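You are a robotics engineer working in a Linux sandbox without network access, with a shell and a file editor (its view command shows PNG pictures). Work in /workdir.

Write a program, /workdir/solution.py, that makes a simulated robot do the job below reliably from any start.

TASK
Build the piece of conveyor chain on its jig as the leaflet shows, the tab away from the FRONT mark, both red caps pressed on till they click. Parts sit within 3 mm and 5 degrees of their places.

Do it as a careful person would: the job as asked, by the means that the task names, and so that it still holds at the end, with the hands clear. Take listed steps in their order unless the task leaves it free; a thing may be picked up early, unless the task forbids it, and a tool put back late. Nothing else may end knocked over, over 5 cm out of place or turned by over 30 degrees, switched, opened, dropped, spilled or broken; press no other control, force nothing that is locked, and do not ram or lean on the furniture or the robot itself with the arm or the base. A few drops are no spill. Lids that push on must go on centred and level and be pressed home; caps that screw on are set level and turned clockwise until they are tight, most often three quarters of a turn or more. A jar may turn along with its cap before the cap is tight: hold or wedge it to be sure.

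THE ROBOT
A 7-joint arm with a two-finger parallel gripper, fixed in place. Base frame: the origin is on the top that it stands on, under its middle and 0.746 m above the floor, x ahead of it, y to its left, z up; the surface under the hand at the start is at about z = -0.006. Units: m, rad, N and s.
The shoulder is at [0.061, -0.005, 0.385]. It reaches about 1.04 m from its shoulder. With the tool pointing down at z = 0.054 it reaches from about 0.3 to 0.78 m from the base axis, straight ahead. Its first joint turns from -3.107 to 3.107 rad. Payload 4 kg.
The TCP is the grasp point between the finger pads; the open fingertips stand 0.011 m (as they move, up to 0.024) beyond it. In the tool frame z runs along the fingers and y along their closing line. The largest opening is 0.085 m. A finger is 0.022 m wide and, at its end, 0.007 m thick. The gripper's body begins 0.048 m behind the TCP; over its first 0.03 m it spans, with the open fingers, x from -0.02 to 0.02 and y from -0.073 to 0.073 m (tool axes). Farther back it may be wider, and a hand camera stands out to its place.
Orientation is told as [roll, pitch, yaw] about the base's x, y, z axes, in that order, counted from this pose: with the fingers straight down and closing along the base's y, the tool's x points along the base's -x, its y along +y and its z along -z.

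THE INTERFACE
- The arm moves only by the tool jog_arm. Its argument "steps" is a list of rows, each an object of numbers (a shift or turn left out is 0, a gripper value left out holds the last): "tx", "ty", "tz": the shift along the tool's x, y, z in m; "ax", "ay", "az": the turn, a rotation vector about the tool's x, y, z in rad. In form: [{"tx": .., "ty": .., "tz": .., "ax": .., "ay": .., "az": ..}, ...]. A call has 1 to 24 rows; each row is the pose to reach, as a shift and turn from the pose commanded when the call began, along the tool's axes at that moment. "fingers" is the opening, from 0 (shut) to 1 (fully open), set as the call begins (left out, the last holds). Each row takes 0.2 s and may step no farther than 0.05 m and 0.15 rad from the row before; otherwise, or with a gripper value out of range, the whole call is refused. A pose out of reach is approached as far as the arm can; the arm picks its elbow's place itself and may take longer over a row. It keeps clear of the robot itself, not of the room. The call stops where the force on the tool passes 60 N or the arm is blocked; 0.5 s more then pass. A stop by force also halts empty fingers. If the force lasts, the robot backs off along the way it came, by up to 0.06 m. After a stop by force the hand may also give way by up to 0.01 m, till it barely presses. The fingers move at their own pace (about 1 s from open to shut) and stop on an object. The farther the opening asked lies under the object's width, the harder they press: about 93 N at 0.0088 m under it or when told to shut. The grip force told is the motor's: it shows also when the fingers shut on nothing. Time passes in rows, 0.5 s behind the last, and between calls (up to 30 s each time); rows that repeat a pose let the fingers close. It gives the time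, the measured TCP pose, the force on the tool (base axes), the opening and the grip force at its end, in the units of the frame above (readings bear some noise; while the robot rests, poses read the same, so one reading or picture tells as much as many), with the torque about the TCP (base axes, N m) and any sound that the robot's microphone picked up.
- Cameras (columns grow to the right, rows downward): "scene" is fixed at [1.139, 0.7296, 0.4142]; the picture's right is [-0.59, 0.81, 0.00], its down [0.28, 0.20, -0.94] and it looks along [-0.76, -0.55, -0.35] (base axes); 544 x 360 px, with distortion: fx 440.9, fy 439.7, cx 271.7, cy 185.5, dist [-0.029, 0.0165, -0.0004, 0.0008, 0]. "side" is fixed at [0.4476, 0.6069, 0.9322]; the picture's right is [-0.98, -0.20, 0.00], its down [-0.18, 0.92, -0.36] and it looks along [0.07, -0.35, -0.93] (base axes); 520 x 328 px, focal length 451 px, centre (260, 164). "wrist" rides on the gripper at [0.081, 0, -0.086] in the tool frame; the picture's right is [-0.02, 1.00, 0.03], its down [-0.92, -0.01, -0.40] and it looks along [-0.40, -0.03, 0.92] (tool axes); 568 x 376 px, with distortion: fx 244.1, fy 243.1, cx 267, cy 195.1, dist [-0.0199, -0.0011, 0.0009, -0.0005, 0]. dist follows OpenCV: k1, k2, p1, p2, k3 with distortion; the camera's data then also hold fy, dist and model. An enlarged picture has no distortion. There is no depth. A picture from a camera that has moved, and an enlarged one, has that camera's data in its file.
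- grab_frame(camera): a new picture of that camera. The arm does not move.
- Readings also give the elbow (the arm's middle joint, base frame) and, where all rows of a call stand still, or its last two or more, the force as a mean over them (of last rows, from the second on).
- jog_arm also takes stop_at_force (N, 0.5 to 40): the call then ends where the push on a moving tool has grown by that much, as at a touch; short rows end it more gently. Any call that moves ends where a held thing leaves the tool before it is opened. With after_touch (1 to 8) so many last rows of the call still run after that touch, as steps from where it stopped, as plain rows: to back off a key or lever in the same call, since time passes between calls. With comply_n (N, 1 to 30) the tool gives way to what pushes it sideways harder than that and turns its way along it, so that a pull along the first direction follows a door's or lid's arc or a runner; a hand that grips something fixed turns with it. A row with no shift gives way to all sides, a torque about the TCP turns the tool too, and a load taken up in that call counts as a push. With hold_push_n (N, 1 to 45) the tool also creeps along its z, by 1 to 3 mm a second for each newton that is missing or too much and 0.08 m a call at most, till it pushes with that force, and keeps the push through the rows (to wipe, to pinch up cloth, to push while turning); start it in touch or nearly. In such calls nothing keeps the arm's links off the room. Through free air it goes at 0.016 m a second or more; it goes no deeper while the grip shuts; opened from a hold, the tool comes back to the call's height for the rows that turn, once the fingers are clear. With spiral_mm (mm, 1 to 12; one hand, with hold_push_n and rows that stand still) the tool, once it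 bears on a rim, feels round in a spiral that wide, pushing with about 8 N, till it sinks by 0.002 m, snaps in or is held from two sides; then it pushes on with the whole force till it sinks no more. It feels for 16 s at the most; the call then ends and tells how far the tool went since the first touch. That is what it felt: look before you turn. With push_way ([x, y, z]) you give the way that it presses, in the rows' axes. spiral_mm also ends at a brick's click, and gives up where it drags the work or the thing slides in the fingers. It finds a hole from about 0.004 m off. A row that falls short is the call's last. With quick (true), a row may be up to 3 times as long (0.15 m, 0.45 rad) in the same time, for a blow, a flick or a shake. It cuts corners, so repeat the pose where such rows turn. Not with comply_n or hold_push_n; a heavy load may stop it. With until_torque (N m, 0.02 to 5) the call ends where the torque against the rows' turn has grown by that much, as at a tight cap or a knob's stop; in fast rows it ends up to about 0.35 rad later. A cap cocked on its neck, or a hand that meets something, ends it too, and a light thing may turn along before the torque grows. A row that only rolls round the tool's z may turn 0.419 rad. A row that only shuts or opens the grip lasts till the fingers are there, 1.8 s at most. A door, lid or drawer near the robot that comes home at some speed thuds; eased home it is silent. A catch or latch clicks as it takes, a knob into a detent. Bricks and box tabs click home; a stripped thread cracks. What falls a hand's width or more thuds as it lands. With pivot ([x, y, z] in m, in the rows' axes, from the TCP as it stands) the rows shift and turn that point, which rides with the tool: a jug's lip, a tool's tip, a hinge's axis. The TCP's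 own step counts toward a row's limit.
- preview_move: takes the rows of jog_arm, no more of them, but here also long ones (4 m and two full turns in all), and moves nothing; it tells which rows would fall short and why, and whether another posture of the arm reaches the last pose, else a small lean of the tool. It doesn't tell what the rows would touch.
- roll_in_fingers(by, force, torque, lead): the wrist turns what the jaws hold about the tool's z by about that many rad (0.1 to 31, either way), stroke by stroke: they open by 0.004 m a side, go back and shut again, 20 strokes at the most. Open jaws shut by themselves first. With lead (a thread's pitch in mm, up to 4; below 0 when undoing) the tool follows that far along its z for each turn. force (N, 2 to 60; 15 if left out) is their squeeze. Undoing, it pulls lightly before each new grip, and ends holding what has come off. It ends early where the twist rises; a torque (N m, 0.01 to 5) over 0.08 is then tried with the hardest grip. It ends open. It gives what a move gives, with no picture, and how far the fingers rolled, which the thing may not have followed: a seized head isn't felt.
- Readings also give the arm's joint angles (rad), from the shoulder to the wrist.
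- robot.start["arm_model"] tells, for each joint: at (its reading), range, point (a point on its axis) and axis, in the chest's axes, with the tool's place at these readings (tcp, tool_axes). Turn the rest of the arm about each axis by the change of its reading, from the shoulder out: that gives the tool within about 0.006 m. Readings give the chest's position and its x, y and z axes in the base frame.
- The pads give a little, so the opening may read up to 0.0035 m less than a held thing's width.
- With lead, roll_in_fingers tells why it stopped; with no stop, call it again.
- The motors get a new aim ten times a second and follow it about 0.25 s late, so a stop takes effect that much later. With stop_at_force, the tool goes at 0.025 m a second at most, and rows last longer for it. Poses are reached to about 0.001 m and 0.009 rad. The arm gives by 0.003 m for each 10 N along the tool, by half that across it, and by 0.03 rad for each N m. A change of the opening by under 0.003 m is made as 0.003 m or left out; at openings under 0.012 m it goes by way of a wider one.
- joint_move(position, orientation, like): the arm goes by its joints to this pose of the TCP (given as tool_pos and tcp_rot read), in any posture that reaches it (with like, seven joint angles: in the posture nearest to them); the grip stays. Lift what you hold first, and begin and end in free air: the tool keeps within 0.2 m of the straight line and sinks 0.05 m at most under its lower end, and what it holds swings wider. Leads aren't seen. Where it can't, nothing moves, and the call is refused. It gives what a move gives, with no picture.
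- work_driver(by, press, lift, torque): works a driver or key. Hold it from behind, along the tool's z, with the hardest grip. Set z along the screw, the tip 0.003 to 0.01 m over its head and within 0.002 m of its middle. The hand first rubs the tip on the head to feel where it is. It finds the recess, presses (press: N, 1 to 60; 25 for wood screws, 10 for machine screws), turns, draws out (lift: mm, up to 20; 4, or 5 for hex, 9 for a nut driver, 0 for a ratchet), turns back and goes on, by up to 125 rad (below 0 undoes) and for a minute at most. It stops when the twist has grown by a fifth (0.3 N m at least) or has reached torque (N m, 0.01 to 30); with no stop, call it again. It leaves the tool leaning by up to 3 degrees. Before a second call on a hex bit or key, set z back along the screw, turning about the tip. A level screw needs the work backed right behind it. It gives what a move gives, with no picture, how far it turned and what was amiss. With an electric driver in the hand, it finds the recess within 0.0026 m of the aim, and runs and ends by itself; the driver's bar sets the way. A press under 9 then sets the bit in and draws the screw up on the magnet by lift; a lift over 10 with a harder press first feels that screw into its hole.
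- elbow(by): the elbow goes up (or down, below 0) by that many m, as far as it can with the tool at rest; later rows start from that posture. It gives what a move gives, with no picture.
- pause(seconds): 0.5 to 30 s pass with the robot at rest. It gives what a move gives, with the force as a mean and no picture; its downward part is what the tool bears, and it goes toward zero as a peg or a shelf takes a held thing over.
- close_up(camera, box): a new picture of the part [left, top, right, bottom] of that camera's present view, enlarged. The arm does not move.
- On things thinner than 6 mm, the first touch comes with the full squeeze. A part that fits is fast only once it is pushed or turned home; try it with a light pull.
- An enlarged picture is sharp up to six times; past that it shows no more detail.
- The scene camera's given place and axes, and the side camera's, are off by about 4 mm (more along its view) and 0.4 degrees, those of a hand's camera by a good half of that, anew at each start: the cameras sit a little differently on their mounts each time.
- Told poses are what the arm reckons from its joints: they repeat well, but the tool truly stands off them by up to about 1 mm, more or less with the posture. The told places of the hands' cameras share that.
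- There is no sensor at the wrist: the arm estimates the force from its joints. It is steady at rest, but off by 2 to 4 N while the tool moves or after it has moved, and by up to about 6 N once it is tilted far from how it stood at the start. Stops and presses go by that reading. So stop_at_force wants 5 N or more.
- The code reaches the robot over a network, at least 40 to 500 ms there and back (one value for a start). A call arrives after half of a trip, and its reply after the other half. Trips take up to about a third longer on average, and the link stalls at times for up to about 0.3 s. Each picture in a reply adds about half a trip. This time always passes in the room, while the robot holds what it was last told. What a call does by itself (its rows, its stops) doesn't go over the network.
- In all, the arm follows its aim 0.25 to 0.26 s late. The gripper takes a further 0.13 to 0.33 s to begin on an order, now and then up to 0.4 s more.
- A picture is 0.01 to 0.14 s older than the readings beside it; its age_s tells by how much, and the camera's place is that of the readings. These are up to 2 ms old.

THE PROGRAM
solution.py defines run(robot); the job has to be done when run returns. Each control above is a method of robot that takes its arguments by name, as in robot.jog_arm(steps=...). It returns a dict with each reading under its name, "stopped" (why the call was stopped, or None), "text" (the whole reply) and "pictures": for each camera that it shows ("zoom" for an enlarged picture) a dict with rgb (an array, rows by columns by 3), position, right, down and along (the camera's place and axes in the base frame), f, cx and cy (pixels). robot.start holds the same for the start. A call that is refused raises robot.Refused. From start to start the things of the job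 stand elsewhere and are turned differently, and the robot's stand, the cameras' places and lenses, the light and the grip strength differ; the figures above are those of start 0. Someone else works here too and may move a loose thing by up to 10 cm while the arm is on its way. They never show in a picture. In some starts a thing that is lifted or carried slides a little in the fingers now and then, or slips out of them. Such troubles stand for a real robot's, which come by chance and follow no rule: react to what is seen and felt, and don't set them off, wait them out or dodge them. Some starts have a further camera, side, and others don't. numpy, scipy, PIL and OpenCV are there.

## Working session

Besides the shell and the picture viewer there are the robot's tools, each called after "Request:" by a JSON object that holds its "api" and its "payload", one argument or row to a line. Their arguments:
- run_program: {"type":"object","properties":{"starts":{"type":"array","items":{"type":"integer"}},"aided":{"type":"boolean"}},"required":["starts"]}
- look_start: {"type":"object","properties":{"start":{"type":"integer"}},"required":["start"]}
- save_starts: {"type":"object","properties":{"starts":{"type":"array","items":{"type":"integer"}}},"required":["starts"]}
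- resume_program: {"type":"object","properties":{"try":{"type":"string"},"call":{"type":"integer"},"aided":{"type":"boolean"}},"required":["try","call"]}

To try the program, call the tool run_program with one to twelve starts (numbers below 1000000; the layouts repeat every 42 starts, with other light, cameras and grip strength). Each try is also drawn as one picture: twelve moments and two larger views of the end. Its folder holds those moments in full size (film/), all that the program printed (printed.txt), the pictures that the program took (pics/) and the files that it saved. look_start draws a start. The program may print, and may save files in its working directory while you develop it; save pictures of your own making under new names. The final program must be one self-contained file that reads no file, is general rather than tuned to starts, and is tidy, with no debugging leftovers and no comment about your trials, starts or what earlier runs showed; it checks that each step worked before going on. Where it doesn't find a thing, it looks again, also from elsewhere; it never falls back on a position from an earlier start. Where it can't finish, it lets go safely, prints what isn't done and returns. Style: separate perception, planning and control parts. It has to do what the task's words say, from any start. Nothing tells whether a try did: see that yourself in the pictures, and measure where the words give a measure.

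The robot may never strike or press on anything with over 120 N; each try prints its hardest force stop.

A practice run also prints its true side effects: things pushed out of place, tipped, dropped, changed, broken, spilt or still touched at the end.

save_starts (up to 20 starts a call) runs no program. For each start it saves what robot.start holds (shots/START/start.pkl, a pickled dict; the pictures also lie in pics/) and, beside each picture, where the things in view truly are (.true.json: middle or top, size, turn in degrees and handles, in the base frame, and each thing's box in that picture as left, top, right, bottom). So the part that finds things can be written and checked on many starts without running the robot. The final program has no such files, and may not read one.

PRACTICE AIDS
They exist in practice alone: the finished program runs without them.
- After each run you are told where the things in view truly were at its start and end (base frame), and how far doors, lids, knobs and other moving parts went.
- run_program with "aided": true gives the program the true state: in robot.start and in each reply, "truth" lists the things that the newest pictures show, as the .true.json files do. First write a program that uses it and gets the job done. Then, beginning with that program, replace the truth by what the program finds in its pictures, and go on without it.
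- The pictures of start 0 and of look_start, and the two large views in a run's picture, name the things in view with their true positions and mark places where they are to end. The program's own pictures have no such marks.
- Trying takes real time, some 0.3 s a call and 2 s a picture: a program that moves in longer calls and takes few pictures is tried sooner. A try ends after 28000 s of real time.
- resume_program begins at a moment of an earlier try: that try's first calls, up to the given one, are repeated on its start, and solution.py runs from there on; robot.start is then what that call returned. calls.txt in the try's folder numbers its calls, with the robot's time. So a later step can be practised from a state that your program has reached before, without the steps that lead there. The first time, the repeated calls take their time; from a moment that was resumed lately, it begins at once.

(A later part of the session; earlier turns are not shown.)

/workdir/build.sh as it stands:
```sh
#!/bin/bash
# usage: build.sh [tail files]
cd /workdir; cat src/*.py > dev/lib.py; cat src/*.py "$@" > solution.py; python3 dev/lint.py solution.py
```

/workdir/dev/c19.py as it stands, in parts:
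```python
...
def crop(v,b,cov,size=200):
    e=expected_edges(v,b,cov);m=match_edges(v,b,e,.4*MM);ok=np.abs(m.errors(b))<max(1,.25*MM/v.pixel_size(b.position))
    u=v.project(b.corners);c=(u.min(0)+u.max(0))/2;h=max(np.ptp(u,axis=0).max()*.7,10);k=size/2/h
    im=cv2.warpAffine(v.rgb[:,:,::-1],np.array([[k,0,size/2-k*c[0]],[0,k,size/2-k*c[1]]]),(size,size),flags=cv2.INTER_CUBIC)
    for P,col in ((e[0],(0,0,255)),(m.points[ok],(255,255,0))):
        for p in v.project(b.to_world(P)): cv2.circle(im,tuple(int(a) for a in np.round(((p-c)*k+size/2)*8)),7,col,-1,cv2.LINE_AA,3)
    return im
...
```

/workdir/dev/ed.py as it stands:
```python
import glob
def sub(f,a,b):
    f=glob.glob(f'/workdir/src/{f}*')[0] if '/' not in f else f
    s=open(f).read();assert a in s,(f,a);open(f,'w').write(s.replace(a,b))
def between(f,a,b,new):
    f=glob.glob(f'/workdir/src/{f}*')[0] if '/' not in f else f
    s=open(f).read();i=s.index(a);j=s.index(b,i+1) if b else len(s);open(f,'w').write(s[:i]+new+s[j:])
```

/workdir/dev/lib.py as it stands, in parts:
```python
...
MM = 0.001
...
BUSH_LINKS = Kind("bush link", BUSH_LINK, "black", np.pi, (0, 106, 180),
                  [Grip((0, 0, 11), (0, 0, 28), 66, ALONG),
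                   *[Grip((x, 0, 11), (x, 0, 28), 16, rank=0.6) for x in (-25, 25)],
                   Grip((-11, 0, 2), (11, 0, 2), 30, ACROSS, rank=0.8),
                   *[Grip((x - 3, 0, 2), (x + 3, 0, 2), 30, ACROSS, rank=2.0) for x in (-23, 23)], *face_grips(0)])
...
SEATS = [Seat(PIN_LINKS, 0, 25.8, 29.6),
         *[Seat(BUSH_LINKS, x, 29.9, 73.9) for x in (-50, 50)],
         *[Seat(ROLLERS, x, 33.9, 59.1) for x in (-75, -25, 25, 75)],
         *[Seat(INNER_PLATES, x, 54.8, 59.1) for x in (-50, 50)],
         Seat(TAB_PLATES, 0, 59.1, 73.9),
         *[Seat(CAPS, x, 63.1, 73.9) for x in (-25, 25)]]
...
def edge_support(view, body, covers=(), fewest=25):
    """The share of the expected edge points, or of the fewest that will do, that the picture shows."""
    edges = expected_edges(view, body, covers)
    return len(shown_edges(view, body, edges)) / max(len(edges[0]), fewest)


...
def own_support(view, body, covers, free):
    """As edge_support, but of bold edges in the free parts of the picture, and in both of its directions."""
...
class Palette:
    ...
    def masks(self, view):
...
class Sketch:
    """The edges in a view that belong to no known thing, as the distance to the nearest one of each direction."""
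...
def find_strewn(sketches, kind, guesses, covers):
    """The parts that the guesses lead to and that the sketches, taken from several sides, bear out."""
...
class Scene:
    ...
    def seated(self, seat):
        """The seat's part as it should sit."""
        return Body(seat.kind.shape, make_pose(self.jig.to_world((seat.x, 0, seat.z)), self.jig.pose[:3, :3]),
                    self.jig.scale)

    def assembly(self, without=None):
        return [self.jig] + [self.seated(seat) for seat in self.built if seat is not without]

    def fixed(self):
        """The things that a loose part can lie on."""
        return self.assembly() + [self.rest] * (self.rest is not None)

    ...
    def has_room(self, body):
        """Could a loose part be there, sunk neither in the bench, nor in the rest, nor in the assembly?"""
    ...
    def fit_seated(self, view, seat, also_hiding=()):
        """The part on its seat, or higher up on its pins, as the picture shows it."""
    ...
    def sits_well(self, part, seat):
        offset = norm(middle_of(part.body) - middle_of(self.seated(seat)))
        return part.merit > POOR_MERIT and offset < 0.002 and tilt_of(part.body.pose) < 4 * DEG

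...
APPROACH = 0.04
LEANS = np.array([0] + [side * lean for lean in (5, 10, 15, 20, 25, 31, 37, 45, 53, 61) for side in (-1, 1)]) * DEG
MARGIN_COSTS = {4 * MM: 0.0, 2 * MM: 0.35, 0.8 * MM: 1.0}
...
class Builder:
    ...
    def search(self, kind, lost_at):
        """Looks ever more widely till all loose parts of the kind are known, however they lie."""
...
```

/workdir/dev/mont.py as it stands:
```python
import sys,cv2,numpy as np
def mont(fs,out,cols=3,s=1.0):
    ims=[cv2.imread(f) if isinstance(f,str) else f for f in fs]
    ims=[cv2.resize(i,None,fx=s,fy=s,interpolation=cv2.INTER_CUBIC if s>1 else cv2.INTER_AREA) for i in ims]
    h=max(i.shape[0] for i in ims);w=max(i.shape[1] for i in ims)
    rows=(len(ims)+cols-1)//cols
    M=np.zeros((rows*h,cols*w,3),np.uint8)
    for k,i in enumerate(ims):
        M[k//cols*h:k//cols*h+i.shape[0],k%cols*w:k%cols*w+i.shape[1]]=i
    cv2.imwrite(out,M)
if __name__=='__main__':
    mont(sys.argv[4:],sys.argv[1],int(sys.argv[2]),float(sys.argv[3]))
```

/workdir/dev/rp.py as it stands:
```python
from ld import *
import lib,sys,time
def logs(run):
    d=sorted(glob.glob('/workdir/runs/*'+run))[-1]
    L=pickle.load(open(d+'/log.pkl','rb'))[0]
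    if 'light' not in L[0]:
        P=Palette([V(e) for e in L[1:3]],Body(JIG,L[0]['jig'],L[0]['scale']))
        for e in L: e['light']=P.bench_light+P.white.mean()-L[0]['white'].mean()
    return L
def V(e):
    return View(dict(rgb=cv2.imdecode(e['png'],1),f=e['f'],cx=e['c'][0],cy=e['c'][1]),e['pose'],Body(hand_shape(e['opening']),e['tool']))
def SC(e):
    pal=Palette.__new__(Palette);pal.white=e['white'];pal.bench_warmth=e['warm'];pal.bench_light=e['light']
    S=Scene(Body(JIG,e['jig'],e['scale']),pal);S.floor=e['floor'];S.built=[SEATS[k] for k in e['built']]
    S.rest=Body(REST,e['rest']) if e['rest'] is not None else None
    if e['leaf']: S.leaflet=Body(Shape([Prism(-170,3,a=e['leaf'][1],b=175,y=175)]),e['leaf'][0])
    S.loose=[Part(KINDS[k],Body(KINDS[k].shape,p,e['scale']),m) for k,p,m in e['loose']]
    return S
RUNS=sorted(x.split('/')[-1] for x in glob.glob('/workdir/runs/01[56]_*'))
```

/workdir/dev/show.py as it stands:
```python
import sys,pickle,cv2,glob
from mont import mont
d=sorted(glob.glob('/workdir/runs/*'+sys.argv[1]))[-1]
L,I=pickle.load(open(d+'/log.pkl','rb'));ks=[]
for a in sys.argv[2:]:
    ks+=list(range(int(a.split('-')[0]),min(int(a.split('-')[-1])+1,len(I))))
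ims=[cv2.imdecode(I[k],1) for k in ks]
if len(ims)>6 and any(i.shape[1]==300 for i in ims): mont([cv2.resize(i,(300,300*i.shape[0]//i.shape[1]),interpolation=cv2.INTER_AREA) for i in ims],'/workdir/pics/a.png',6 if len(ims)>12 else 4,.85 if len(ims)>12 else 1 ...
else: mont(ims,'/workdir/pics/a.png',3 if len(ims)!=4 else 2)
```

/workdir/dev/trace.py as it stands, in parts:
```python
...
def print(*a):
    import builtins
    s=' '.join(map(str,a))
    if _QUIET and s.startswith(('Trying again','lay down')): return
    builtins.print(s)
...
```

Request:
{"api": "run_program", "payload": {
  "starts": [17,19,42,45,44,49,51,53,56,60,94,96]
}}

```text
start 17: the program ran to its end; ended at 1711 s after 683 calls; force stops 0; side effects: none; picture: runs/025_start17/film.png
truly, at the start (base frame, m): pin link middle [0.614, -0.01, 0.022], turned -114.0 degrees; bush link middle [0.741, 0.04, 0.011], turned -130.0 degrees; inner link plate middle [0.33, 0.026, 0.014], turned -18.0 degrees; bush link middle [0.802, -0.184, 0.011], turned 18.0 degrees; inner link plate middle [0.304, -0.022, 0.014], turned -14.0 degrees; chain roller middle [0.492, 0.052, 0.007], turned 80.0 degrees; chain roller middle [0.718, -0.038, 0.007], turned 32.0 degrees; chain roller middle [0.374, -0.186, 0.007], turned 95.0 degrees; chain roller middle [0.429, -0.039, 0.007], turned 71.0 degrees; tab plate middle [0.302, -0.231, 0.008], turned -161.0 degrees; pin cap middle [0.537, -0.017, 0.005], turned 45.0 degrees; pin cap middle [0.551, 0.03, 0.005], turned -83.0 degrees; leaflet middle [0.503, -0.395, 0.124], turned -176.0 degrees; link plate rest middle [0.299, -0.027, 0.005], turned 153.0 degrees
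truly, at the end (base frame, m): pin link middle [0.532, -0.098, 0.043], turned -177.0 degrees; bush link middle [0.58, -0.095, 0.04], turned 4.0 degrees; inner link plate middle [0.58, -0.095, 0.051], turned -176.0 degrees; bush link middle [0.484, -0.1, 0.04], turned 3.0 degrees; inner link plate middle [0.484, -0.1, 0.051], turned 3.0 degrees; chain roller middle [0.556, -0.097, 0.04], turned 40.0 degrees; chain roller middle [0.459, -0.101, 0.04], turned 15.0 degrees; chain roller middle [0.508, -0.099, 0.04], turned 98.0 degrees; chain roller middle [0.604, -0.093, 0.04], turned 75.0 degrees; tab plate middle [0.532, -0.102, 0.065], turned -177.0 degrees; pin cap middle [0.556, -0.097, 0.066], turned -76.0 degrees; pin cap middle [0.508, -0.099, 0.066], turned -113.0 degrees; leaflet middle [0.503, -0.395, 0.124], turned -176.0 degrees; link plate rest middle [0.299, -0.027, 0.005], turned 153.0 degrees
The chain is built.
real 2871 s

start 19: the program ran to its end; ended at 938 s after 386 calls; force stops 0; side effects: cc roller0 on the floor; picture: runs/025_start19/film.png
truly, at the start (base frame, m): pin link middle [0.317, 0.369, 0.018], turned -71.0 degrees; bush link middle [0.284, 0.197, 0.007], turned -145.0 degrees; inner link plate middle [0.379, 0.555, 0.011], turned -102.0 degrees; bush link middle [0.357, 0.07, 0.007], turned 51.0 degrees; inner link plate middle [0.317, 0.572, 0.011], turned 98.0 degrees; chain roller middle [0.406, 0.306, 0.002], turned 176.0 degrees; chain roller middle [0.175, 0.589, 0.002], turned 103.0 degrees; chain roller middle [0.344, 0.476, 0.002], turned -66.0 degrees; chain roller middle [0.321, 0.267, 0.002], turned 93.0 degrees; tab plate middle [0.47, 0.592, 0.004], turned -119.0 degrees; pin cap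 middle [0.422, 0.425, 0.001], turned -169.0 degrees; pin cap middle [0.422, 0.479, 0.001], turned 4.0 degrees
truly, at the end (base frame, m): pin link middle [0.23, 0.414, 0.04], turned -96.0 degrees; bush link middle [0.225, 0.365, 0.036], turned -96.0 degrees; inner link plate middle [0.379, 0.555, 0.011], turned -102.0 degrees; bush link middle [0.235, 0.463, 0.036], turned 85.0 degrees; inner link plate middle [0.317, 0.572, 0.011], turned 98.0 degrees; chain roller middle [0.656, 0.039, -0.731], turned 77.0 degrees; chain roller middle [0.233, 0.439, 0.036], turned -73.0 degrees; chain roller middle [0.222, 0.341, 0.036], turned -91.0 degrees; chain roller middle [0.227, 0.39, 0.036], turned 147.0 degrees; tab plate middle [0.47, 0.592, 0.004], turned -119.0 degrees; pin cap middle [0.422, 0.425, 0.001], turned -169.0 degrees; pin cap middle [0.422, 0.479, 0.001], turned 4.0 degrees; leaflet middle [-0.061, 0.537, 0.125], turned 79.0 degrees; link plate rest middle [0.315, 0.573, 0.001], turned 74.0 degrees
Stopped because no loose roller is to be seen. Not fitted: roller, inner plate, inner plate, tab plate, cap, cap.
real 2131 s

start 42: the program ran to its end; ended at 1510 s after 699 calls; force stops 0; side effects: none; picture: runs/025_start42/film.png
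truly, at the start (base frame, m): pin link middle [0.743, 0.2, 0.021], turned -159.0 degrees; bush link middle [0.743, 0.328, 0.009], turned 51.0 degrees; inner link plate middle [0.256, 0.378, 0.012], turned 169.0 degrees; bush link middle [0.631, 0.298, 0.009], turned 57.0 degrees; inner link plate middle [0.242, 0.317, 0.012], turned -29.0 degrees; chain roller middle [0.325, 0.451, 0.005], turned 121.0 degrees; chain roller middle [0.453, 0.185, 0.005], turned -78.0 degrees; chain roller middle [0.583, 0.459, 0.005], turned 146.0 degrees; chain roller middle [0.378, 0.162, 0.005], turned 40.0 degrees; tab plate middle [0.562, 0.193, 0.006], turned 29.0 degrees; pin cap middle [0.534, 0.323, 0.003], turned -174.0 degrees; pin cap middle [0.476, 0.424, 0.003], turned 123.0 degrees; leaflet middle [0.428, -0.008, 0.124], turned -174.0 degrees
truly, at the end (base frame, m): pin link middle [0.472, 0.264, 0.043], turned 178.0 degrees; bush link middle [0.421, 0.265, 0.04], turned -1.0 degrees; inner link plate middle [0.421, 0.265, 0.052], turned 179.0 degrees; bush link middle [0.523, 0.262, 0.04], turned -2.0 degrees; inner link plate middle [0.523, 0.262, 0.052], turned 178.0 degrees; chain roller middle [0.395, 0.265, 0.039], turned -8.0 degrees; chain roller middle [0.549, 0.262, 0.039], turned -77.0 degrees; chain roller middle [0.446, 0.264, 0.039], turned 144.0 degrees; chain roller middle [0.497, 0.263, 0.039], turned -164.0 degrees; tab plate middle [0.472, 0.259, 0.067], turned 178.0 degrees; pin cap middle [0.498, 0.263, 0.068], turned 123.0 degrees; pin cap middle [0.446, 0.264, 0.068], turned 124.0 degrees; leaflet middle [0.428, -0.008, 0.124], turned -174.0 degrees; link plate rest middle [0.235, 0.315, 0.002], turned 160.0 degrees
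The chain is built.
real 2690 s

start 45: the program ran to its end; ended at 1284 s after 567 calls; force stops 0; side effects: none; picture: runs/025_start45/film.png
truly, at the start (base frame, m): pin link middle [0.636, 0.264, 0.017], turned -113.0 degrees; bush link middle [0.547, 0.167, 0.006], turned 127.0 degrees; inner link plate middle [0.189, 0.344, 0.01], turned 15.0 degrees; bush link middle [0.617, 0.408, 0.006], turned -97.0 degrees; inner link plate middle [0.204, 0.292, 0.01], turned 175.0 degrees; chain roller middle [0.275, 0.169, 0.002], turned 169.0 degrees; chain roller middle [0.736, 0.252, 0.002], turned 124.0 degrees; chain roller middle [0.428, 0.196, 0.002], turned -113.0 degrees; chain roller middle [0.369, 0.401, 0.002], turned 37.0 degrees; tab plate middle [0.244, 0.495, 0.003], turned 42.0 degrees; pin cap middle [0.535, 0.447, 0.0], turned -173.0 degrees; pin cap middle [0.432, 0.459, 0.0], turned -178.0 degrees; leaflet middle [0.458, -0.021, 0.134], turned -179.0 degrees
truly, at the end (base frame, m): pin link middle [0.422, 0.273, 0.039], turned 176.0 degrees; bush link middle [0.472, 0.269, 0.036], turned 177.0 degrees; inner link plate middle [0.371, 0.276, 0.048], turned -4.0 degrees; bush link middle [0.371, 0.276, 0.036], turned -4.0 degrees; inner link plate middle [0.472, 0.269, 0.048], turned 177.0 degrees; chain roller middle [0.397, 0.275, 0.036], turned -165.0 degrees; chain roller middle [0.346, 0.277, 0.036], turned 149.0 degrees; chain roller middle [0.497, 0.268, 0.036], turned -116.0 degrees; chain roller middle [0.447, 0.271, 0.036], turned 26.0 degrees; tab plate middle [0.421, 0.268, 0.063], turned 176.0 degrees; pin cap middle [0.397, 0.274, 0.063], turned 44.0 degrees; pin cap middle [0.447, 0.271, 0.063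], turned 122.0 degrees; link plate rest middle [0.206, 0.282, 0.0], turned -166.0 degrees; leaflet middle [0.458, -0.021, 0.134], turned -179.0 degrees
The chain is built.
real 2267 s

start 44: the program ran to its end; ended at 1226 s after 548 calls; force stops 0; side effects: none; picture: runs/025_start44/film.png
truly, at the start (base frame, m): pin link middle [0.327, 0.153, 0.024], turned -65.0 degrees; bush link middle [0.45, 0.285, 0.012], turned -100.0 degrees; inner link plate middle [0.701, 0.382, 0.016], turned 70.0 degrees; bush link middle [0.325, 0.035, 0.012], turned 144.0 degrees; inner link plate middle [0.642, 0.401, 0.016], turned 93.0 degrees; chain roller middle [0.165, 0.148, 0.008], turned 155.0 degrees; chain roller middle [0.594, 0.168, 0.008], turned 22.0 degrees; chain roller middle [0.525, 0.125, 0.008], turned -109.0 degrees; chain roller middle [0.386, 0.197, 0.008], turned -35.0 degrees; tab plate middle [0.658, 0.315, 0.01], turned 146.0 degrees; pin cap middle [0.63, 0.25, 0.006], turned -23.0 degrees; pin cap middle [0.572, 0.096, 0.006], turned -79.0 degrees
truly, at the end (base frame, m): pin link middle [0.476, 0.211, 0.045], turned -132.0 degrees; bush link middle [0.443, 0.174, 0.042], turned -132.0 degrees; inner link plate middle [0.508, 0.248, 0.054], turned 48.0 degrees; bush link middle [0.509, 0.248, 0.042], turned -132.0 degrees; inner link plate middle [0.443, 0.174, 0.054], turned 48.0 degrees; chain roller middle [0.525, 0.266, 0.042], turned 143.0 degrees; chain roller middle [0.46, 0.192, 0.042], turned 50.0 degrees; chain roller middle [0.426, 0.155, 0.042], turned -91.0 degrees; chain roller middle [0.492, 0.229, 0.042], turned 14.0 degrees; tab plate middle [0.473, 0.214, 0.068], turned 48.0 degrees; pin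 cap middle [0.493, 0.229, 0.069], turned -11.0 degrees; pin cap middle [0.459, 0.192, 0.069], turned -61.0 degrees; leaflet middle [0.294, 0.461, 0.134], turned 42.0 degrees; link plate rest middle [0.639, 0.402, 0.006], turned 68.0 degrees
The chain is built.
real 2543 s

start 49: the program ran to its end; ended at 1825 s after 766 calls; force stops 0; side effects: none; picture: runs/025_start49/film.png
truly, at the start (base frame, m): pin link middle [0.455, 0.284, 0.02], turned 117.0 degrees; bush link middle [0.227, 0.252, 0.008], turned -72.0 degrees; inner link plate middle [0.316, 0.764, 0.01], turned -98.0 degrees; bush link middle [0.361, 0.269, 0.008], turned -127.0 degrees; inner link plate middle [0.257, 0.763, 0.01], turned 110.0 degrees; chain roller middle [0.512, 0.67, 0.003], turned -75.0 degrees; chain roller middle [0.382, 0.601, 0.003], turned 156.0 degrees; chain roller middle [0.393, 0.455, 0.003], turned -132.0 degrees; chain roller middle [0.447, 0.574, 0.003], turned -67.0 degrees; tab plate middle [0.212, 0.499, 0.005], turned 136.0 degrees; pin cap middle [0.471, 0.431, 0.001], turned 45.0 degrees; pin cap middle [0.492, 0.471, 0.001], turned 73.0 degrees
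truly, at the end (base frame, m): pin link middle [0.309, 0.509, 0.044], turned 87.0 degrees; bush link middle [0.312, 0.562, 0.04], turned -94.0 degrees; inner link plate middle [0.306, 0.454, 0.053], turned -94.0 degrees; bush link middle [0.306, 0.455, 0.04], turned 86.0 degrees; inner link plate middle [0.312, 0.562, 0.053], turned 86.0 degrees; chain roller middle [0.314, 0.589, 0.04], turned -57.0 degrees; chain roller middle [0.307, 0.482, 0.04], turned -175.0 degrees; chain roller middle [0.304, 0.428, 0.04], turned -104.0 degrees; chain roller middle [0.31, 0.535, 0.04], turned -47.0 degrees; tab plate middle [0.304, 0.509, 0.069], turned 87.0 degrees; pin cap middle [0.307, 0.482, 0.07], turned -14.0 degrees; pin cap middle [0.31, 0.536, 0.07], turned -64.0 degrees; leaflet middle [0.027, 0.479, 0.122], turned 91.0 degrees; link plate rest middle [0.255, 0.764, 0.0], turned 96.0 degrees
The chain is built.
real 3245 s

start 51: the program ran to its end; ended at 1335 s after 614 calls; force stops 0; side effects: none; picture: runs/025_start51/film.png
truly, at the start (base frame, m): pin link middle [0.708, 0.315, 0.024], turned 14.0 degrees; bush link middle [0.623, 0.424, 0.012], turned 26.0 degrees; inner link plate middle [0.246, 0.366, 0.015], turned -2.0 degrees; bush link middle [0.703, 0.224, 0.012], turned -140.0 degrees; inner link plate middle [0.239, 0.316, 0.015], turned -4.0 degrees; chain roller middle [0.397, 0.168, 0.007], turned -42.0 degrees; chain roller middle [0.395, 0.466, 0.007], turned -147.0 degrees; chain roller middle [0.565, 0.124, 0.007], turned 23.0 degrees; chain roller middle [0.496, 0.179, 0.007], turned -55.0 degrees; tab plate middle [0.13, 0.379, 0.009], turned -62.0 degrees; pin cap middle [0.562, 0.469, 0.005],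 turned -173.0 degrees; pin cap middle [0.436, 0.423, 0.005], turned 163.0 degrees; leaflet middle [0.381, -0.025, 0.132], turned -179.0 degrees
truly, at the end (base frame, m): pin link middle [0.481, 0.27, 0.048], turned -1.0 degrees; bush link middle [0.535, 0.269, 0.044], turned -2.0 degrees; inner link plate middle [0.428, 0.271, 0.057], turned -1.0 degrees; bush link middle [0.428, 0.271, 0.044], turned 179.0 degrees; inner link plate middle [0.535, 0.268, 0.057], turned 178.0 degrees; chain roller middle [0.508, 0.269, 0.044], turned 4.0 degrees; chain roller middle [0.401, 0.272, 0.044], turned -103.0 degrees; chain roller middle [0.455, 0.271, 0.044], turned -4.0 degrees; chain roller middle [0.562, 0.268, 0.044], turned 1.0 degrees; tab plate middle [0.481, 0.266, 0.072], turned 179.0 degrees; pin cap middle [0.455, 0.271, 0.073], turned 157.0 degrees; pin cap middle [0.508, 0.27, 0.073], turned 56.0 degrees; leaflet middle [0.381, -0.025, 0.132], turned -179.0 degrees; link plate rest middle [0.244, 0.308, 0.004], turned -180.0 degrees
The chain is built.
real 2458 s

start 53: the program ran to its end; ended at 1618 s after 650 calls; force stops 1, the hardest at 74 N; side effects: none; picture: runs/025_start53/film.png
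truly, at the start (base frame, m): pin link middle [0.589, 0.032, 0.021], turned -127.0 degrees; bush link middle [0.629, 0.143, 0.009], turned 36.0 degrees; inner link plate middle [0.254, 0.226, 0.013], turned -51.0 degrees; bush link middle [0.762, 0.279, 0.009], turned -154.0 degrees; inner link plate middle [0.215, 0.19, 0.013], turned -58.0 degrees; chain roller middle [0.293, 0.018, 0.004], turned 125.0 degrees; chain roller middle [0.661, 0.286, 0.004], turned -131.0 degrees; chain roller middle [0.414, 0.032, 0.004], turned -37.0 degrees; chain roller middle [0.504, 0.256, 0.004], turned 79.0 degrees; tab plate middle [0.405, 0.256, 0.006], turned -93.0 degrees; pin cap middle [0.464, 0.336, 0.003], turned 165.0 degrees; pin cap middle [0.403, 0.324, 0.003], turned 163.0 degrees; link plate rest middle [0.21, 0.184, 0.002], turned 130.0 degrees
truly, at the end (base frame, m): pin link middle [0.442, 0.124, 0.043], turned -3.0 degrees; bush link middle [0.493, 0.121, 0.039], turned 177.0 degrees; inner link plate middle [0.493, 0.121, 0.052], turned 177.0 degrees; bush link middle [0.391, 0.126, 0.039], turned 178.0 degrees; inner link plate middle [0.391, 0.126, 0.052], turned -2.0 degrees; chain roller middle [0.417, 0.125, 0.039], turned -151.0 degrees; chain roller middle [0.366, 0.126, 0.039], turned -136.0 degrees; chain roller middle [0.519, 0.12, 0.039], turned -39.0 degrees; chain roller middle [0.468, 0.122, 0.039], turned 77.0 degrees; tab plate middle [0.442, 0.119, 0.066], turned 177.0 degrees; pin cap middle [0.416, 0.125, 0.067], turned 162.0 degrees; pin cap middle [0.467, 0.122, 0.067], turned 101.0 degrees; leaflet middle [0.428, -0.162, 0.133], turned 172.0 degrees; link plate rest middle [0.229, 0.198, 0.002], turned 130.0 degrees
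The chain is built.
real 2917 s

start 56: the program ran to its end; ended at 1518 s after 600 calls; force stops 0; side effects: none; picture: runs/025_start56/film.png
truly, at the start (base frame, m): pin link middle [0.363, 0.107, 0.021], turned 2.0 degrees; bush link middle [0.622, 0.106, 0.009], turned -76.0 degrees; inner link plate middle [0.826, 0.218, 0.013], turned 27.0 degrees; bush link middle [0.49, -0.143, 0.009], turned 99.0 degrees; inner link plate middle [0.783, 0.256, 0.013], turned 54.0 degrees; chain roller middle [0.668, 0.121, 0.005], turned -24.0 degrees; chain roller middle [0.459, 0.232, 0.005], turned 9.0 degrees; chain roller middle [0.79, 0.123, 0.005], turned -40.0 degrees; chain roller middle [0.91, 0.27, 0.005], turned 63.0 degrees; tab plate middle [0.706, 0.304, 0.02], turned -141.0 degrees; pin cap middle [0.693, 0.046, 0.003], turned -175.0 degrees; pin cap middle [0.669, 0.02, 0.003], turned 50.0 degrees; leaflet middle [0.442, 0.409, 0.127], turned 43.0 degrees
truly, at the end (base frame, m): pin link middle [0.576, 0.172, 0.043], turned 41.0 degrees; bush link middle [0.539, 0.14, 0.039], turned -139.0 degrees; inner link plate middle [0.614, 0.204, 0.051], turned 40.0 degrees; bush link middle [0.614, 0.204, 0.039], turned -140.0 degrees; inner link plate middle [0.539, 0.14, 0.051], turned 41.0 degrees; chain roller middle [0.557, 0.157, 0.039], turned -62.0 degrees; chain roller middle [0.52, 0.124, 0.039], turned -10.0 degrees; chain roller middle [0.595, 0.188, 0.039], turned -8.0 degrees; chain roller middle [0.633, 0.22, 0.039], turned 152.0 degrees; tab plate middle [0.574, 0.176, 0.065], turned 41.0 degrees; pin cap middle [0.595, 0.188, 0.066], turned 141.0 degrees; pin cap middle [0.558, 0.156, 0.066], turned 61.0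 degrees; leaflet middle [0.442, 0.409, 0.127], turned 43.0 degrees; link plate rest middle [0.784, 0.262, 0.003], turned 44.0 degrees
The chain is built.
real 3186 s

start 60: the program ran to its end; ended at 1317 s after 603 calls; force stops 0; side effects: none; picture: runs/025_start60/film.png
truly, at the start (base frame, m): pin link middle [0.808, -0.369, 0.027], turned -130.0 degrees; bush link middle [0.759, -0.221, 0.015], turned 158.0 degrees; inner link plate middle [0.433, 0.14, 0.017], turned 147.0 degrees; bush link middle [0.611, -0.246, 0.015], turned 160.0 degrees; inner link plate middle [0.386, 0.097, 0.017], turned 119.0 degrees; chain roller middle [0.782, -0.301, 0.01], turned 110.0 degrees; chain roller middle [0.692, -0.3, 0.01], turned 121.0 degrees; chain roller middle [0.642, -0.015, 0.01], turned 166.0 degrees; chain roller middle [0.525, 0.001, 0.01], turned 85.0 degrees; tab plate middle [0.377, -0.056, 0.012], turned -82.0 degrees; pin cap middle [0.75, -0.069, 0.008], turned 118.0 degrees; pin cap middle [0.564, 0.122, 0.008], turned 155.0 degrees; link plate rest middle [0.384, 0.099, 0.007], turned 127.0 degrees
truly, at the end (base frame, m): pin link middle [0.563, -0.116, 0.051], turned -40.0 degrees; bush link middle [0.521, -0.082, 0.047], turned 141.0 degrees; inner link plate middle [0.521, -0.081, 0.06], turned 141.0 degrees; bush link middle [0.603, -0.151, 0.047], turned 140.0 degrees; inner link plate middle [0.603, -0.151, 0.06], turned 140.0 degrees; chain roller middle [0.5, -0.065, 0.047], turned -38.0 degrees; chain roller middle [0.542, -0.098, 0.047], turned 141.0 degrees; chain roller middle [0.583, -0.133, 0.047], turned -174.0 degrees; chain roller middle [0.624, -0.168, 0.047], turned 175.0 degrees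; tab plate middle [0.559, -0.12, 0.075], turned 140.0 degrees; pin cap middle [0.583, -0.133, 0.076], turned 142.0 degrees; pin cap middle [0.542, -0.099, 0.076], turned 145.0 degrees; leaflet middle [0.397, -0.331, 0.131], turned 138.0 degrees; link plate rest middle [0.384, 0.099, 0.007], turned 127.0 degrees
The chain is built.
real 2428 s

start 94: the program ran to its end; ended at 5785 s after 1414 calls; force stops 0; side effects: none; picture: runs/025_start94/film.png
truly, at the start (base frame, m): pin link middle [0.718, -0.162, 0.016], turned -155.0 degrees; bush link middle [0.715, 0.026, 0.005], turned -172.0 degrees; inner link plate middle [0.276, -0.009, 0.009], turned 10.0 degrees; bush link middle [0.859, 0.043, 0.005], turned -95.0 degrees; inner link plate middle [0.273, -0.068, 0.009], turned 157.0 degrees; chain roller middle [0.378, -0.103, 0.001], turned 17.0 degrees; chain roller middle [0.508, -0.184, 0.001], turned -95.0 degrees; chain roller middle [0.76, -0.045, 0.001], turned 72.0 degrees; chain roller middle [0.576, 0.024, 0.001], turned -21.0 degrees; tab plate middle [0.583, -0.189, 0.008], turned -95.0 degrees; pin cap middle [0.516, -0.019, -0.001], turned -118.0 degrees; pin cap middle [0.459, 0.057, -0.001], turned 1.0 degrees; leaflet middle [0.53, -0.421, 0.122], turned -176.0 degrees; link plate rest middle [0.278, -0.072, -0.001], turned -173.0 degrees
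truly, at the end (base frame, m): pin link middle [0.53, -0.115, 0.037], turned -176.0 degrees; bush link middle [0.578, -0.112, 0.034], turned -177.0 degrees; inner link plate middle [0.276, -0.009, 0.009], turned 10.0 degrees; bush link middle [0.377, -0.225, 0.005], turned -15.0 degrees; inner link plate middle [0.273, -0.068, 0.009], turned 157.0 degrees; chain roller middle [0.378, -0.103, 0.001], turned 17.0 degrees; chain roller middle [0.507, -0.186, 0.001], turned -95.0 degrees; chain roller middle [0.76, -0.045, 0.001], turned 72.0 degrees; chain roller middle [0.576, 0.024, 0.001], turned -21.0 degrees; tab plate middle [0.582, -0.188, 0.003], turned -93.0 degrees; pin cap middle [0.516, -0.019, -0.001], turned -118.0 degrees; pin cap middle [0.459, 0.057, -0.001], turned 1.0 degrees; link plate rest middle [0.278, -0.072, -0.001], turned -173.0 degrees; leaflet middle [0.53, -0.421, 0.122], turned -176.0 degrees
Stopped because the bush link jams on its way down. Not fitted: bush link, bush link, roller, roller, roller, roller, inner plate, inner plate, tab plate, cap, cap.
real 11710 s

start 96: the program ran to its end; ended at 1359 s after 629 calls; force stops 0; side effects: cc cap1 on the floor; picture: runs/025_start96/film.png
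truly, at the start (base frame, m): pin link middle [0.72, -0.222, 0.018], turned -71.0 degrees; bush link middle [0.677, -0.02, 0.007], turned 116.0 degrees; inner link plate middle [0.482, 0.116, 0.011], turned -81.0 degrees; bush link middle [0.858, -0.112, 0.007], turned -32.0 degrees; inner link plate middle [0.432, 0.103, 0.011], turned -87.0 degrees; chain roller middle [0.538, 0.207, 0.003], turned 22.0 degrees; chain roller middle [0.536, -0.208, 0.003], turned -52.0 degrees; chain roller middle [0.722, -0.144, 0.003], turned 10.0 degrees; chain roller middle [0.421, -0.106, 0.003], turned -142.0 degrees; tab plate middle [0.405, 0.186, 0.005], turned -144.0 degrees; pin cap middle [0.681, 0.054, 0.001], turned 91.0 degrees; pin cap middle [0.544, 0.069, 0.001], turned 86.0 degrees; link plate rest middle [0.423, 0.106, 0.001], turned 98.0 degrees; leaflet middle [0.327, -0.273, 0.129], turned 140.0 degrees
truly, at the end (base frame, m): pin link middle [0.557, -0.059, 0.04], turned -45.0 degrees; bush link middle [0.591, -0.094, 0.036], turned 135.0 degrees; inner link plate middle [0.591, -0.094, 0.048], turned -46.0 degrees; bush link middle [0.522, -0.025, 0.036], turned -46.0 degrees; inner link plate middle [0.523, -0.025, 0.048], turned -45.0 degrees; chain roller middle [0.505, -0.007, 0.036], turned 3.0 degrees; chain roller middle [0.574, -0.076, 0.036], turned -71.0 degrees; chain roller middle [0.539, -0.042, 0.036], turned -49.0 degrees; chain roller middle [0.608, -0.111, 0.036], turned 52.0 degrees; tab plate middle [0.553, -0.062, 0.062], turned 135.0 degrees; pin cap middle [0.574, -0.077, 0.063], turned 106.0 degrees; pin cap middle [0.373, 0.926, -0.738], turned 130.0 degrees; link plate rest middle [0.423, 0.106, 0.001], turned 98.0 degrees
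Stopped because no loose cap is to be seen. Not fitted: cap.
real 2393 s
```

```bash
cd /workdir; python3 dev/summ.py 025 | grep -v -E "^  [a-z ]+ -?[0-9]+ : (3v )?g[0-9]+#[0-9]+ (DROP[^ ]+|!slipped out of) (3v )?g[0-9]+#[0-9]+ in $" | cut -c1-200
```

```text
## 025_start17
  inner plate 50 : g5#73 !did not close  g5#80 !did not close  g31#87 DROP[73,-8,83] g0#95 in 
  cap -25 : g0#114 DROP[13,-26,79] 3v nudge !can't get at nudge !can't get at 3v g37#130 lay 3v g39#137 lay 3v STR !arm did not ge STR g53#148 lay 3v g53#155 in 
## 025_start19
  roller 25 : g0#48 DROP[102,39,85] 3vx2 g38#58 !met something  g32#65 !slipped out of 3v g37#73 in 
  roller 75 : g0#80 DROP[60,-18,91] 3vx5 
## 025_start42
  bush link -50 : g0#11 DROP[-68,-7,99] 3vx2 g47#21 in 
  inner plate -50 : g0#85 DROP[-4,-8,86] 3v nudge !can't get at nudge !can't get at nudge !can't get at g5#106 !met something  g0#114 !met something  g0#122 !met something  g0#130 !met something  nudg
## 025_start44
  inner plate -50 : g0#76 DROP[-51,0,89] 3v nudge !can't get at g0#97 in 
  tab plate 0 : g0#109 DROP[37,-11,98] 3v g37#117 lay g0#124 in 
## 025_start45
  bush link -50 : !is no longer w g0#16 in 
  cap -25 : g0#101 DROP[-25,-0,103] 3vx2 g0#111 in 
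  cap 25 : g0#118 DROP[5,-28,92] 3v g61#125 lay 3v g26#132 lay g0#138 in 
## 025_start49
  pin link 0 : g0#5 DROP[-38,-28,82] 3v g45#11 lay g0#15 in 
  bush link -50 : g0#21 DROP[-81,-11,95] 3v g52#28 lay g0#34 in 
  bush link 50 : g0#43 DROP[-22,16,98] 3v g37#48 lay g0#55 in 
  roller 25 : g0#73 DROP[25,-1,95] 3v 
  roller 75 : g20#80 DROP[79,-9,92] 3vx2 g53#94 in 
  inner plate 50 : g15#116 lay g0#124 in 
  cap -25 : g0#136 DROP[-44,-76,68] 3v g12s#143 lay 3v !is no longer w 3v g31#156 in 
  cap 25 : g0#162 DROP[21,-13,97] 3vx2 g18#174 lay 3v g31#181 lay g0#187 in 
## 025_start51
  bush link -50 : g5#11 DROP[-128,-143,75] !is no longer w g10#22 in 
  roller -25 : g0#47 DROP[17,39,85] g0#51 lay g0#59 in 
  roller 25 : g0#65 DROP[21,6,94] 3vx2 g1#77 in 
  cap -25 : g0#124 DROP[-7,-36,84] 3v g25#131 lay 3v g26#138 lay g0#144 in 
## 025_start53
  pin link 0 : g0#5 DROP[-119,65,74] 3v g15#10 lay 3v g25#15 in 
  bush link -50 : g0#21 DROP[-157,-23,82] 3v g31#28 lay g0#34 in 
  roller 25 : g15#65 DROP[75,48,86] 3vx2 g39#76 lay 3v g0#85 in 
  inner plate -50 : g0#100 DROP[55,-40,85] nudge !can't get at g0#116 in 
  inner plate 50 : g5#122 !did not close  g5#129 !did not close  g0#136 DROP[92,-23,80] 3v g0#145 in 
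## 025_start56
  bush link -50 : g0#16 DROP[-50,-0,101] 3vx5 
  roller 25 : g10#63 DROP[26,-1,96] 3v 
  tab plate 0 : 3v g10#106 DROP[87,9,94] 3v g10#111 lay g0#119 in 
## 025_start60
  bush link 50 : g5#27 DROP[-8,-10,98] 3vx2 g20#35 !slipped out of 3v g20#41 lay g0#47 in 
  cap -25 : g0#120 DROP[-33,-15,95] 3vx2 g25#132 lay g0#138 in 
## 025_start94
  bush link -50 : g0#11 DROP[-51,-1,101] 3vx5 !is no longer w 3vx4 g20#49 !jams on its wa lay 3vx4 g0#72 !jams on its wa lay 3vx4 g0#95 !jams on its wa lay 3vx4 g0#118 !jams on its wa lay 3vx4 g0#144 
## 025_start96
  roller 25 : g0#49 DROP[-73,-28,98] 3v g31#58 lay g0#66 in 
  tab plate 0 : g0#107 DROP[17,-0,97] 3v g16#112 lay g0#121 in 
  cap -25 : g0#127 DROP[-15,-6,99] 3vx5 g0#146 in 
```

```bash
cd /workdir; awk '/== inner plate 50/{c++} c>=1' runs/025_start53/trace.txt | grep -v "seated\|  jig" | head -18 | cut -c1-190; echo; awk '/== inner plate 50/{c++} c>=1' runs/025_start17/trace.txt | grep -v "seated\|  jig"| head -18 | cut -c1-190; echo; grep -n -B4 -A3 "passed\|over 60\|blocked" runs/025_start53/trace.txt | cut -c1-190 | head -20; python3 dev/show.py 025_start53 121 122 129 136; cp pics/a.png /tmp/a1.png;  python3 dev/show.py 025_start17 72 73 80 87;  python3 -c "
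import cv2,numpy as np
cv2.imwrite('pics/a.png',cv2.resize(np.hstack([cv2.imread('/tmp/a1.png')[:680,:870],cv2.imread('pics/a.png')[:680,:870]]),None,fx=.75,fy=.75))"
```

```text
== inner plate 50  t=1148 real 2212
  update #121 24s  i0.99 t1.00 c0.95 c0.91
  pregrasp #122 0.94 [-0.1, -0.1, 0.4] [0.0, 0.0, -0.0]
  grasp at [0.215, 0.192, 0.035] lean 5 twist -2.0 w 30.6 open 44 held [-0.2, -0.0, 24.4] 
    jog t=1179 {'fingers': np.float64(0.25397429149482803)} lag [0.2, 0.7, 4.6] F [-2.0, 2.0, 4.0] open 19.5 stopped in row 2: the force on the tool passed its limit at 74 N (the   
  RECOVER <run_path>.Trouble: the fingers did not close on the inner plate
  update #123 43s inner plate i0.98 t1.00 c0.95 c0.91
  update #124 28s  i1.00 t1.00 c0.95 c0.91
  pregrasp #129 0.96 [-0.1, 0.2, 0.3] [0.0, 0.0, 0.0]
  grasp at [0.239, 0.208, 0.035] lean 5 twist 1.1 w 30.6 open 44 held [0.2, 0.0, 24.4] 
    jog t=1241 {'fingers': np.float64(0.25397429149482803)} lag [0.5, 1.2, 4.4] F [0.0, -2.0, -1.0] open 19.5 stopped in row 1: the held thing left the tool; the commanded pose is   
  RECOVER <run_path>.Trouble: the fingers did not close on the inner plate
  update #130 13s inner plate i0.98 t1.00 c0.95 c0.91
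  update #131 12s  i0.98 t1.00 c0.97 c0.91
  pregrasp #136 0.94 [0.4, 0.4, 0.5] [0.0, 0.0, -0.1]
  grasp at [0.241, 0.225, 0.034] lean 0 twist -1.9 w 30.6 open 44 held [14.3, 0.0, 24.0] 
  held #137 False 0.91 [-0.0, -0.1, 0.4] [0.0, -0.5, 0.3]
  opening 30.4

== inner plate 50  t=726 real 1347
  update #72 64s  i0.97 t1.00 c0.96 c0.91
  pregrasp #73 0.97 [0.1, 0.0, -0.0] [0.0, 0.0, 0.1]
  grasp at [0.301, -0.022, 0.037] lean 5 twist -0.2 w 29.0 open 42 held [5.2, 0.0, 24.4] 
    jog t=760 {'fingers': np.float64(0.23586791937951596)} lag [1.2, -0.5, 3.9] F [0.0, 2.0, 2.0] open 20.5 stopped in row 4: the held thing left the tool; the commanded pose is   
  RECOVER <run_path>.Trouble: the fingers did not close on the inner plate
  update #74 62s inner plate i0.97 t1.00 c0.96 c0.91
  update #75 45s  i0.97 t1.00 c0.96 c0.91
  pregrasp #80 0.97 [-0.4, 0.0, 0.0] [0.0, 0.0, -0.3]
  grasp at [0.309, -0.04, 0.037] lean 5 twist -0.1 w 29.0 open 42 held [-6.6, -0.0, 25.3] 
    jog t=818 {'fingers': np.float64(0.23586791937951596)} lag [0.9, -0.1, 3.0] F [-0.0, -1.0, -0.0] open 20.5 stopped in row 2: the held thing left the tool; the commanded pose is   
  RECOVER <run_path>.Trouble: the fingers did not close on the inner plate
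  update #81 54s inner plate i0.97 t1.00 c0.96 c0.91
  update #82 39s  i0.97 t1.00 c0.96 c0.91
  pregrasp #87 0.97 [0.0, 0.0, 0.1] [0.0, 0.0, -0.2]
  grasp at [0.314, -0.048, 0.037] lean 31 twist -0.1 w 29.0 open 42 held [0.2, 0.0, 28.4] 
  held #88 False 0.99 [-0.4, 0.0, -0.1] [0.1, 0.0, -0.2]
  opening 28.8

198-== inner plate 50  t=1148 real 2212
199-  update #121 24s  i0.99 t1.00 c0.95 c0.91
200-  pregrasp #122 0.94 [-0.1, -0.1, 0.4] [0.0, 0.0, -0.0]
201-  grasp at [0.215, 0.192, 0.035] lean 5 twist -2.0 w 30.6 open 44 held [-0.2, -0.0, 24.4] 
202:    jog t=1179 {'fingers': np.float64(0.25397429149482803)} lag [0.2, 0.7, 4.6] F [-2.0, 2.0, 4.0] open 19.5 stopped in row 2: the force on the tool passed its limit at 74 N (the   
203-  RECOVER <run_path>.Trouble: the fingers did not close on the inner plate
204-  update #123 43s inner plate i0.98 t1.00 c0.95 c0.91
205-  update #124 28s  i1.00 t1.00 c0.95 c0.91
```

View /workdir/pics/a.png

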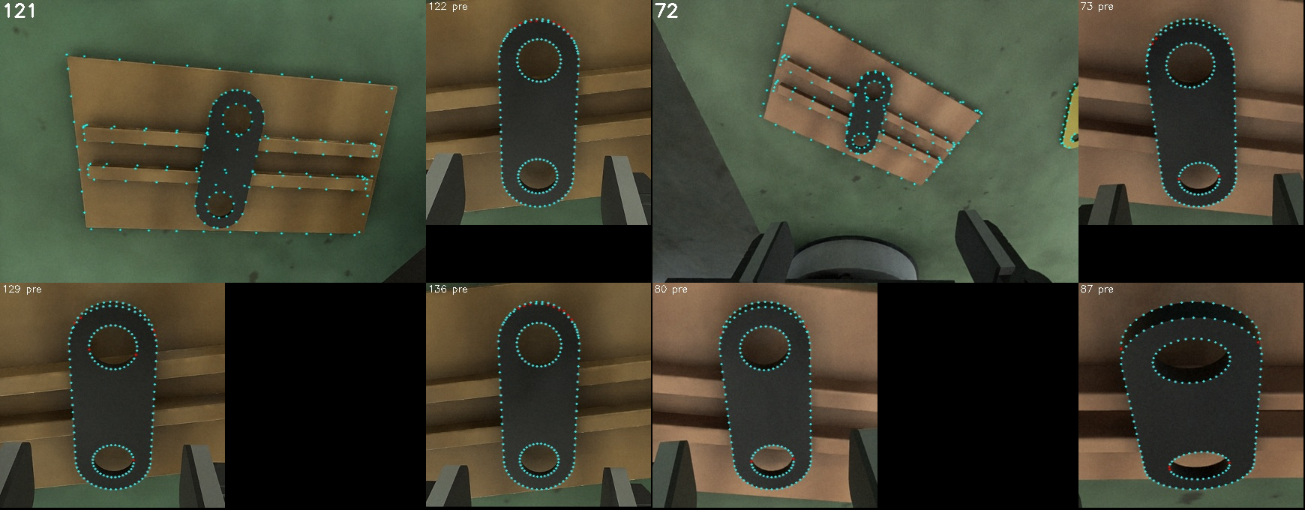

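```bash
cd /workdir; cat > dev/c26.py <<'EOF'
import glob,re,collections
T=collections.defaultdict(list)
for f in sorted(glob.glob('/workdir/runs/0[12]*/trace.txt')):
    if f.split('/')[-2]<'015': continue
    L=open(f).read().split('\n');kind=None
    for i,l in enumerate(L):
        if l.startswith('== '): kind=l[3:12]
        m=re.search(r'grasp at .* lean (\d+) .* w ([\d.]+) .*held \[(.*), (.*), (.*)\]',l)
        if m and kind=='inner pla' and float(m[2])>20:
            nxt=' '.join(L[i+1:i+4]);nxt=nxt.split('held #')[0]
            o='C' if 'did not close' in nxt else 'M' if 'met some' in nxt else 'S' if 'slipped' in nxt else 't' if 'stop_at_force' in nxt else 'f' if 'jog' in nxt else ''
            T[int(m[1])].append('%.1f%s'%(float(m[5]),o and o+'('+f.split('/')[-2].replace('_start','/')+')'))
for k in sorted(T): print(k,' '.join(sorted(T[k])))
EOF
python3 dev/c26.py
```

```text
0 22.3 22.6 22.7 22.7 22.7 23.1 23.2 23.4 23.4 23.4 23.4 23.4 23.4 23.4 23.4 23.4M(025/42) 23.4M(025/42) 23.4M(025/42) 23.5 23.5 23.5 23.5 23.5 23.5M(019/19) 23.5M(019/19) 23.5M(019/19) 23.5M(019/19) 23.5M(019/19) 23.5M(019/19) 23.5M(019/19) 23.5M(019/19) 23.5M(019/19) 23.5M(019/19) 23.5M(019/19) 23.6 23.7 23.7 23.7 23.7 23.7 23.7 23.7 23.7 23.7 23.7 23.7 23.7 23.7 23.7 23.7 23.7 23.7 23.7 23.7 23.7 23.7 23.7 23.7 23.7 23.7 23.7 23.7 23.7 23.7 23.7 23.7 23.7 23.7 23.7 23.7 23.7 23.7 23.7M(019/19) 23.7M(019/19) 23.9 23.9 23.9 23.9 23.9 23.9 23.9 23.9 23.9 23.9 23.9 23.9 24.0 24.0 24.0 24.0 24.0 24.0 24.0 24.0 24.0 24.0 24.0 24.0 24.0 24.0 24.0 24.0 24.0 24.0 24.0 24.0 24.0 24.0 24.0 24.0 24.0 24.0 24.0 24.0 24.0 24.0 24.0M(019/19) 24.2 24.2 24.5 24.5
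1 22.4
2 22.4 22.7 23.4
5 22.4 24.1M(025/42) 24.4 24.4 24.4C(025/17) 24.4C(025/53) 24.4C(025/53) 25.1C(024/17) 25.1S(019/17) 25.2 25.3C(025/17)
7 23.9
8 22.5 23.6 23.9
9 22.4
10 22.1 22.4 24.3 24.6 24.7 26.2
11 22.2
15 21.8 23.4 23.4 23.4 27.0 27.0 27.0 27.7 27.7 28.5
17 22.7
20 22.0 24.0 24.2 25.5 28.7 29.3 29.3 30.9 31.4
25 21.3 24.5 27.0 30.0
26 29.7
31 22.0 22.0 28.4
37 30.3
```

```bash
cd /workdir/dev; cat > e.py <<'EOF'
from ed import *
sub('60','for lean in (5, 10, 15,','for lean in (10, 15,')
EOF
python3 e.py; ../build.sh dev/trace.py; cat > c27.py <<'EOF'
from rp import *
ims=[]
for run,k,j in (('025_start94',1,0),('025_start56',1,0)):
    L=[e for e in logs(run) if e['what']=='strewn' and e['args'][0]==1][3*j:3*j+3];S=SC(L[0]);VV=[V(e) for e in L];seat=SEATS[k]
    others=S.fixed()+[p.body for p in S.loose if p.sure];K=[Sketch(v,S.palette.masks(v),others) for v in VV]
    for v,sk in zip(VV,K):
        p=S.fit_seated(v,seat);print(run,'%.2f'%p.merit,((p.body.position-S.seated(seat).position)/MM).round(1),S.sits_well(p,seat),'edge %.2f own %.2f'%(edge_support(v,p.body,S.assembly()),own_support(v,p.body,S.assembly(),sk.free)),S.has_room(p.body),
          'empty seat %.2f'%S.fit_seated(v,SEATS[2]).merit);ims.append(crop(v,p.body,S.assembly()))
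    print([(round(p.merit,2),((p.body.position-S.seated(seat).position)/MM).round(1)) for p in find_strewn(K,BUSH_LINKS,[S.seated(seat)],S.assembly())])
mont(ims,'/workdir/pics/a.png',3)
EOF
python3 c27.py
```

```text
025_start94 0.91 [-0.2 -0.  -0.5] True edge 0.91 own 0.87 True empty seat 0.09
025_start94 0.88 [-0.2 -0.   0.2] True edge 0.88 own 0.89 True empty seat 0.06
025_start94 0.88 [-0.4 -0.1 -0.5] True edge 0.88 own 0.87 True empty seat 0.07
[(np.float64(0.9), array([-0.4, -0.1, -0.8]))]
025_start56 0.83 [-0.1  0.4  0.1] True edge 0.83 own 0.88 True empty seat 0.12
025_start56 0.89 [-0.4  0.3 -0.3] True edge 0.89 own 0.89 True empty seat 0.14
025_start56 0.84 [-0.4 -0.1 -0.8] True edge 0.84 own 0.85 True empty seat 0.11
[(np.float64(0.81), array([-0.5,  0.4, -0.1]))]
```

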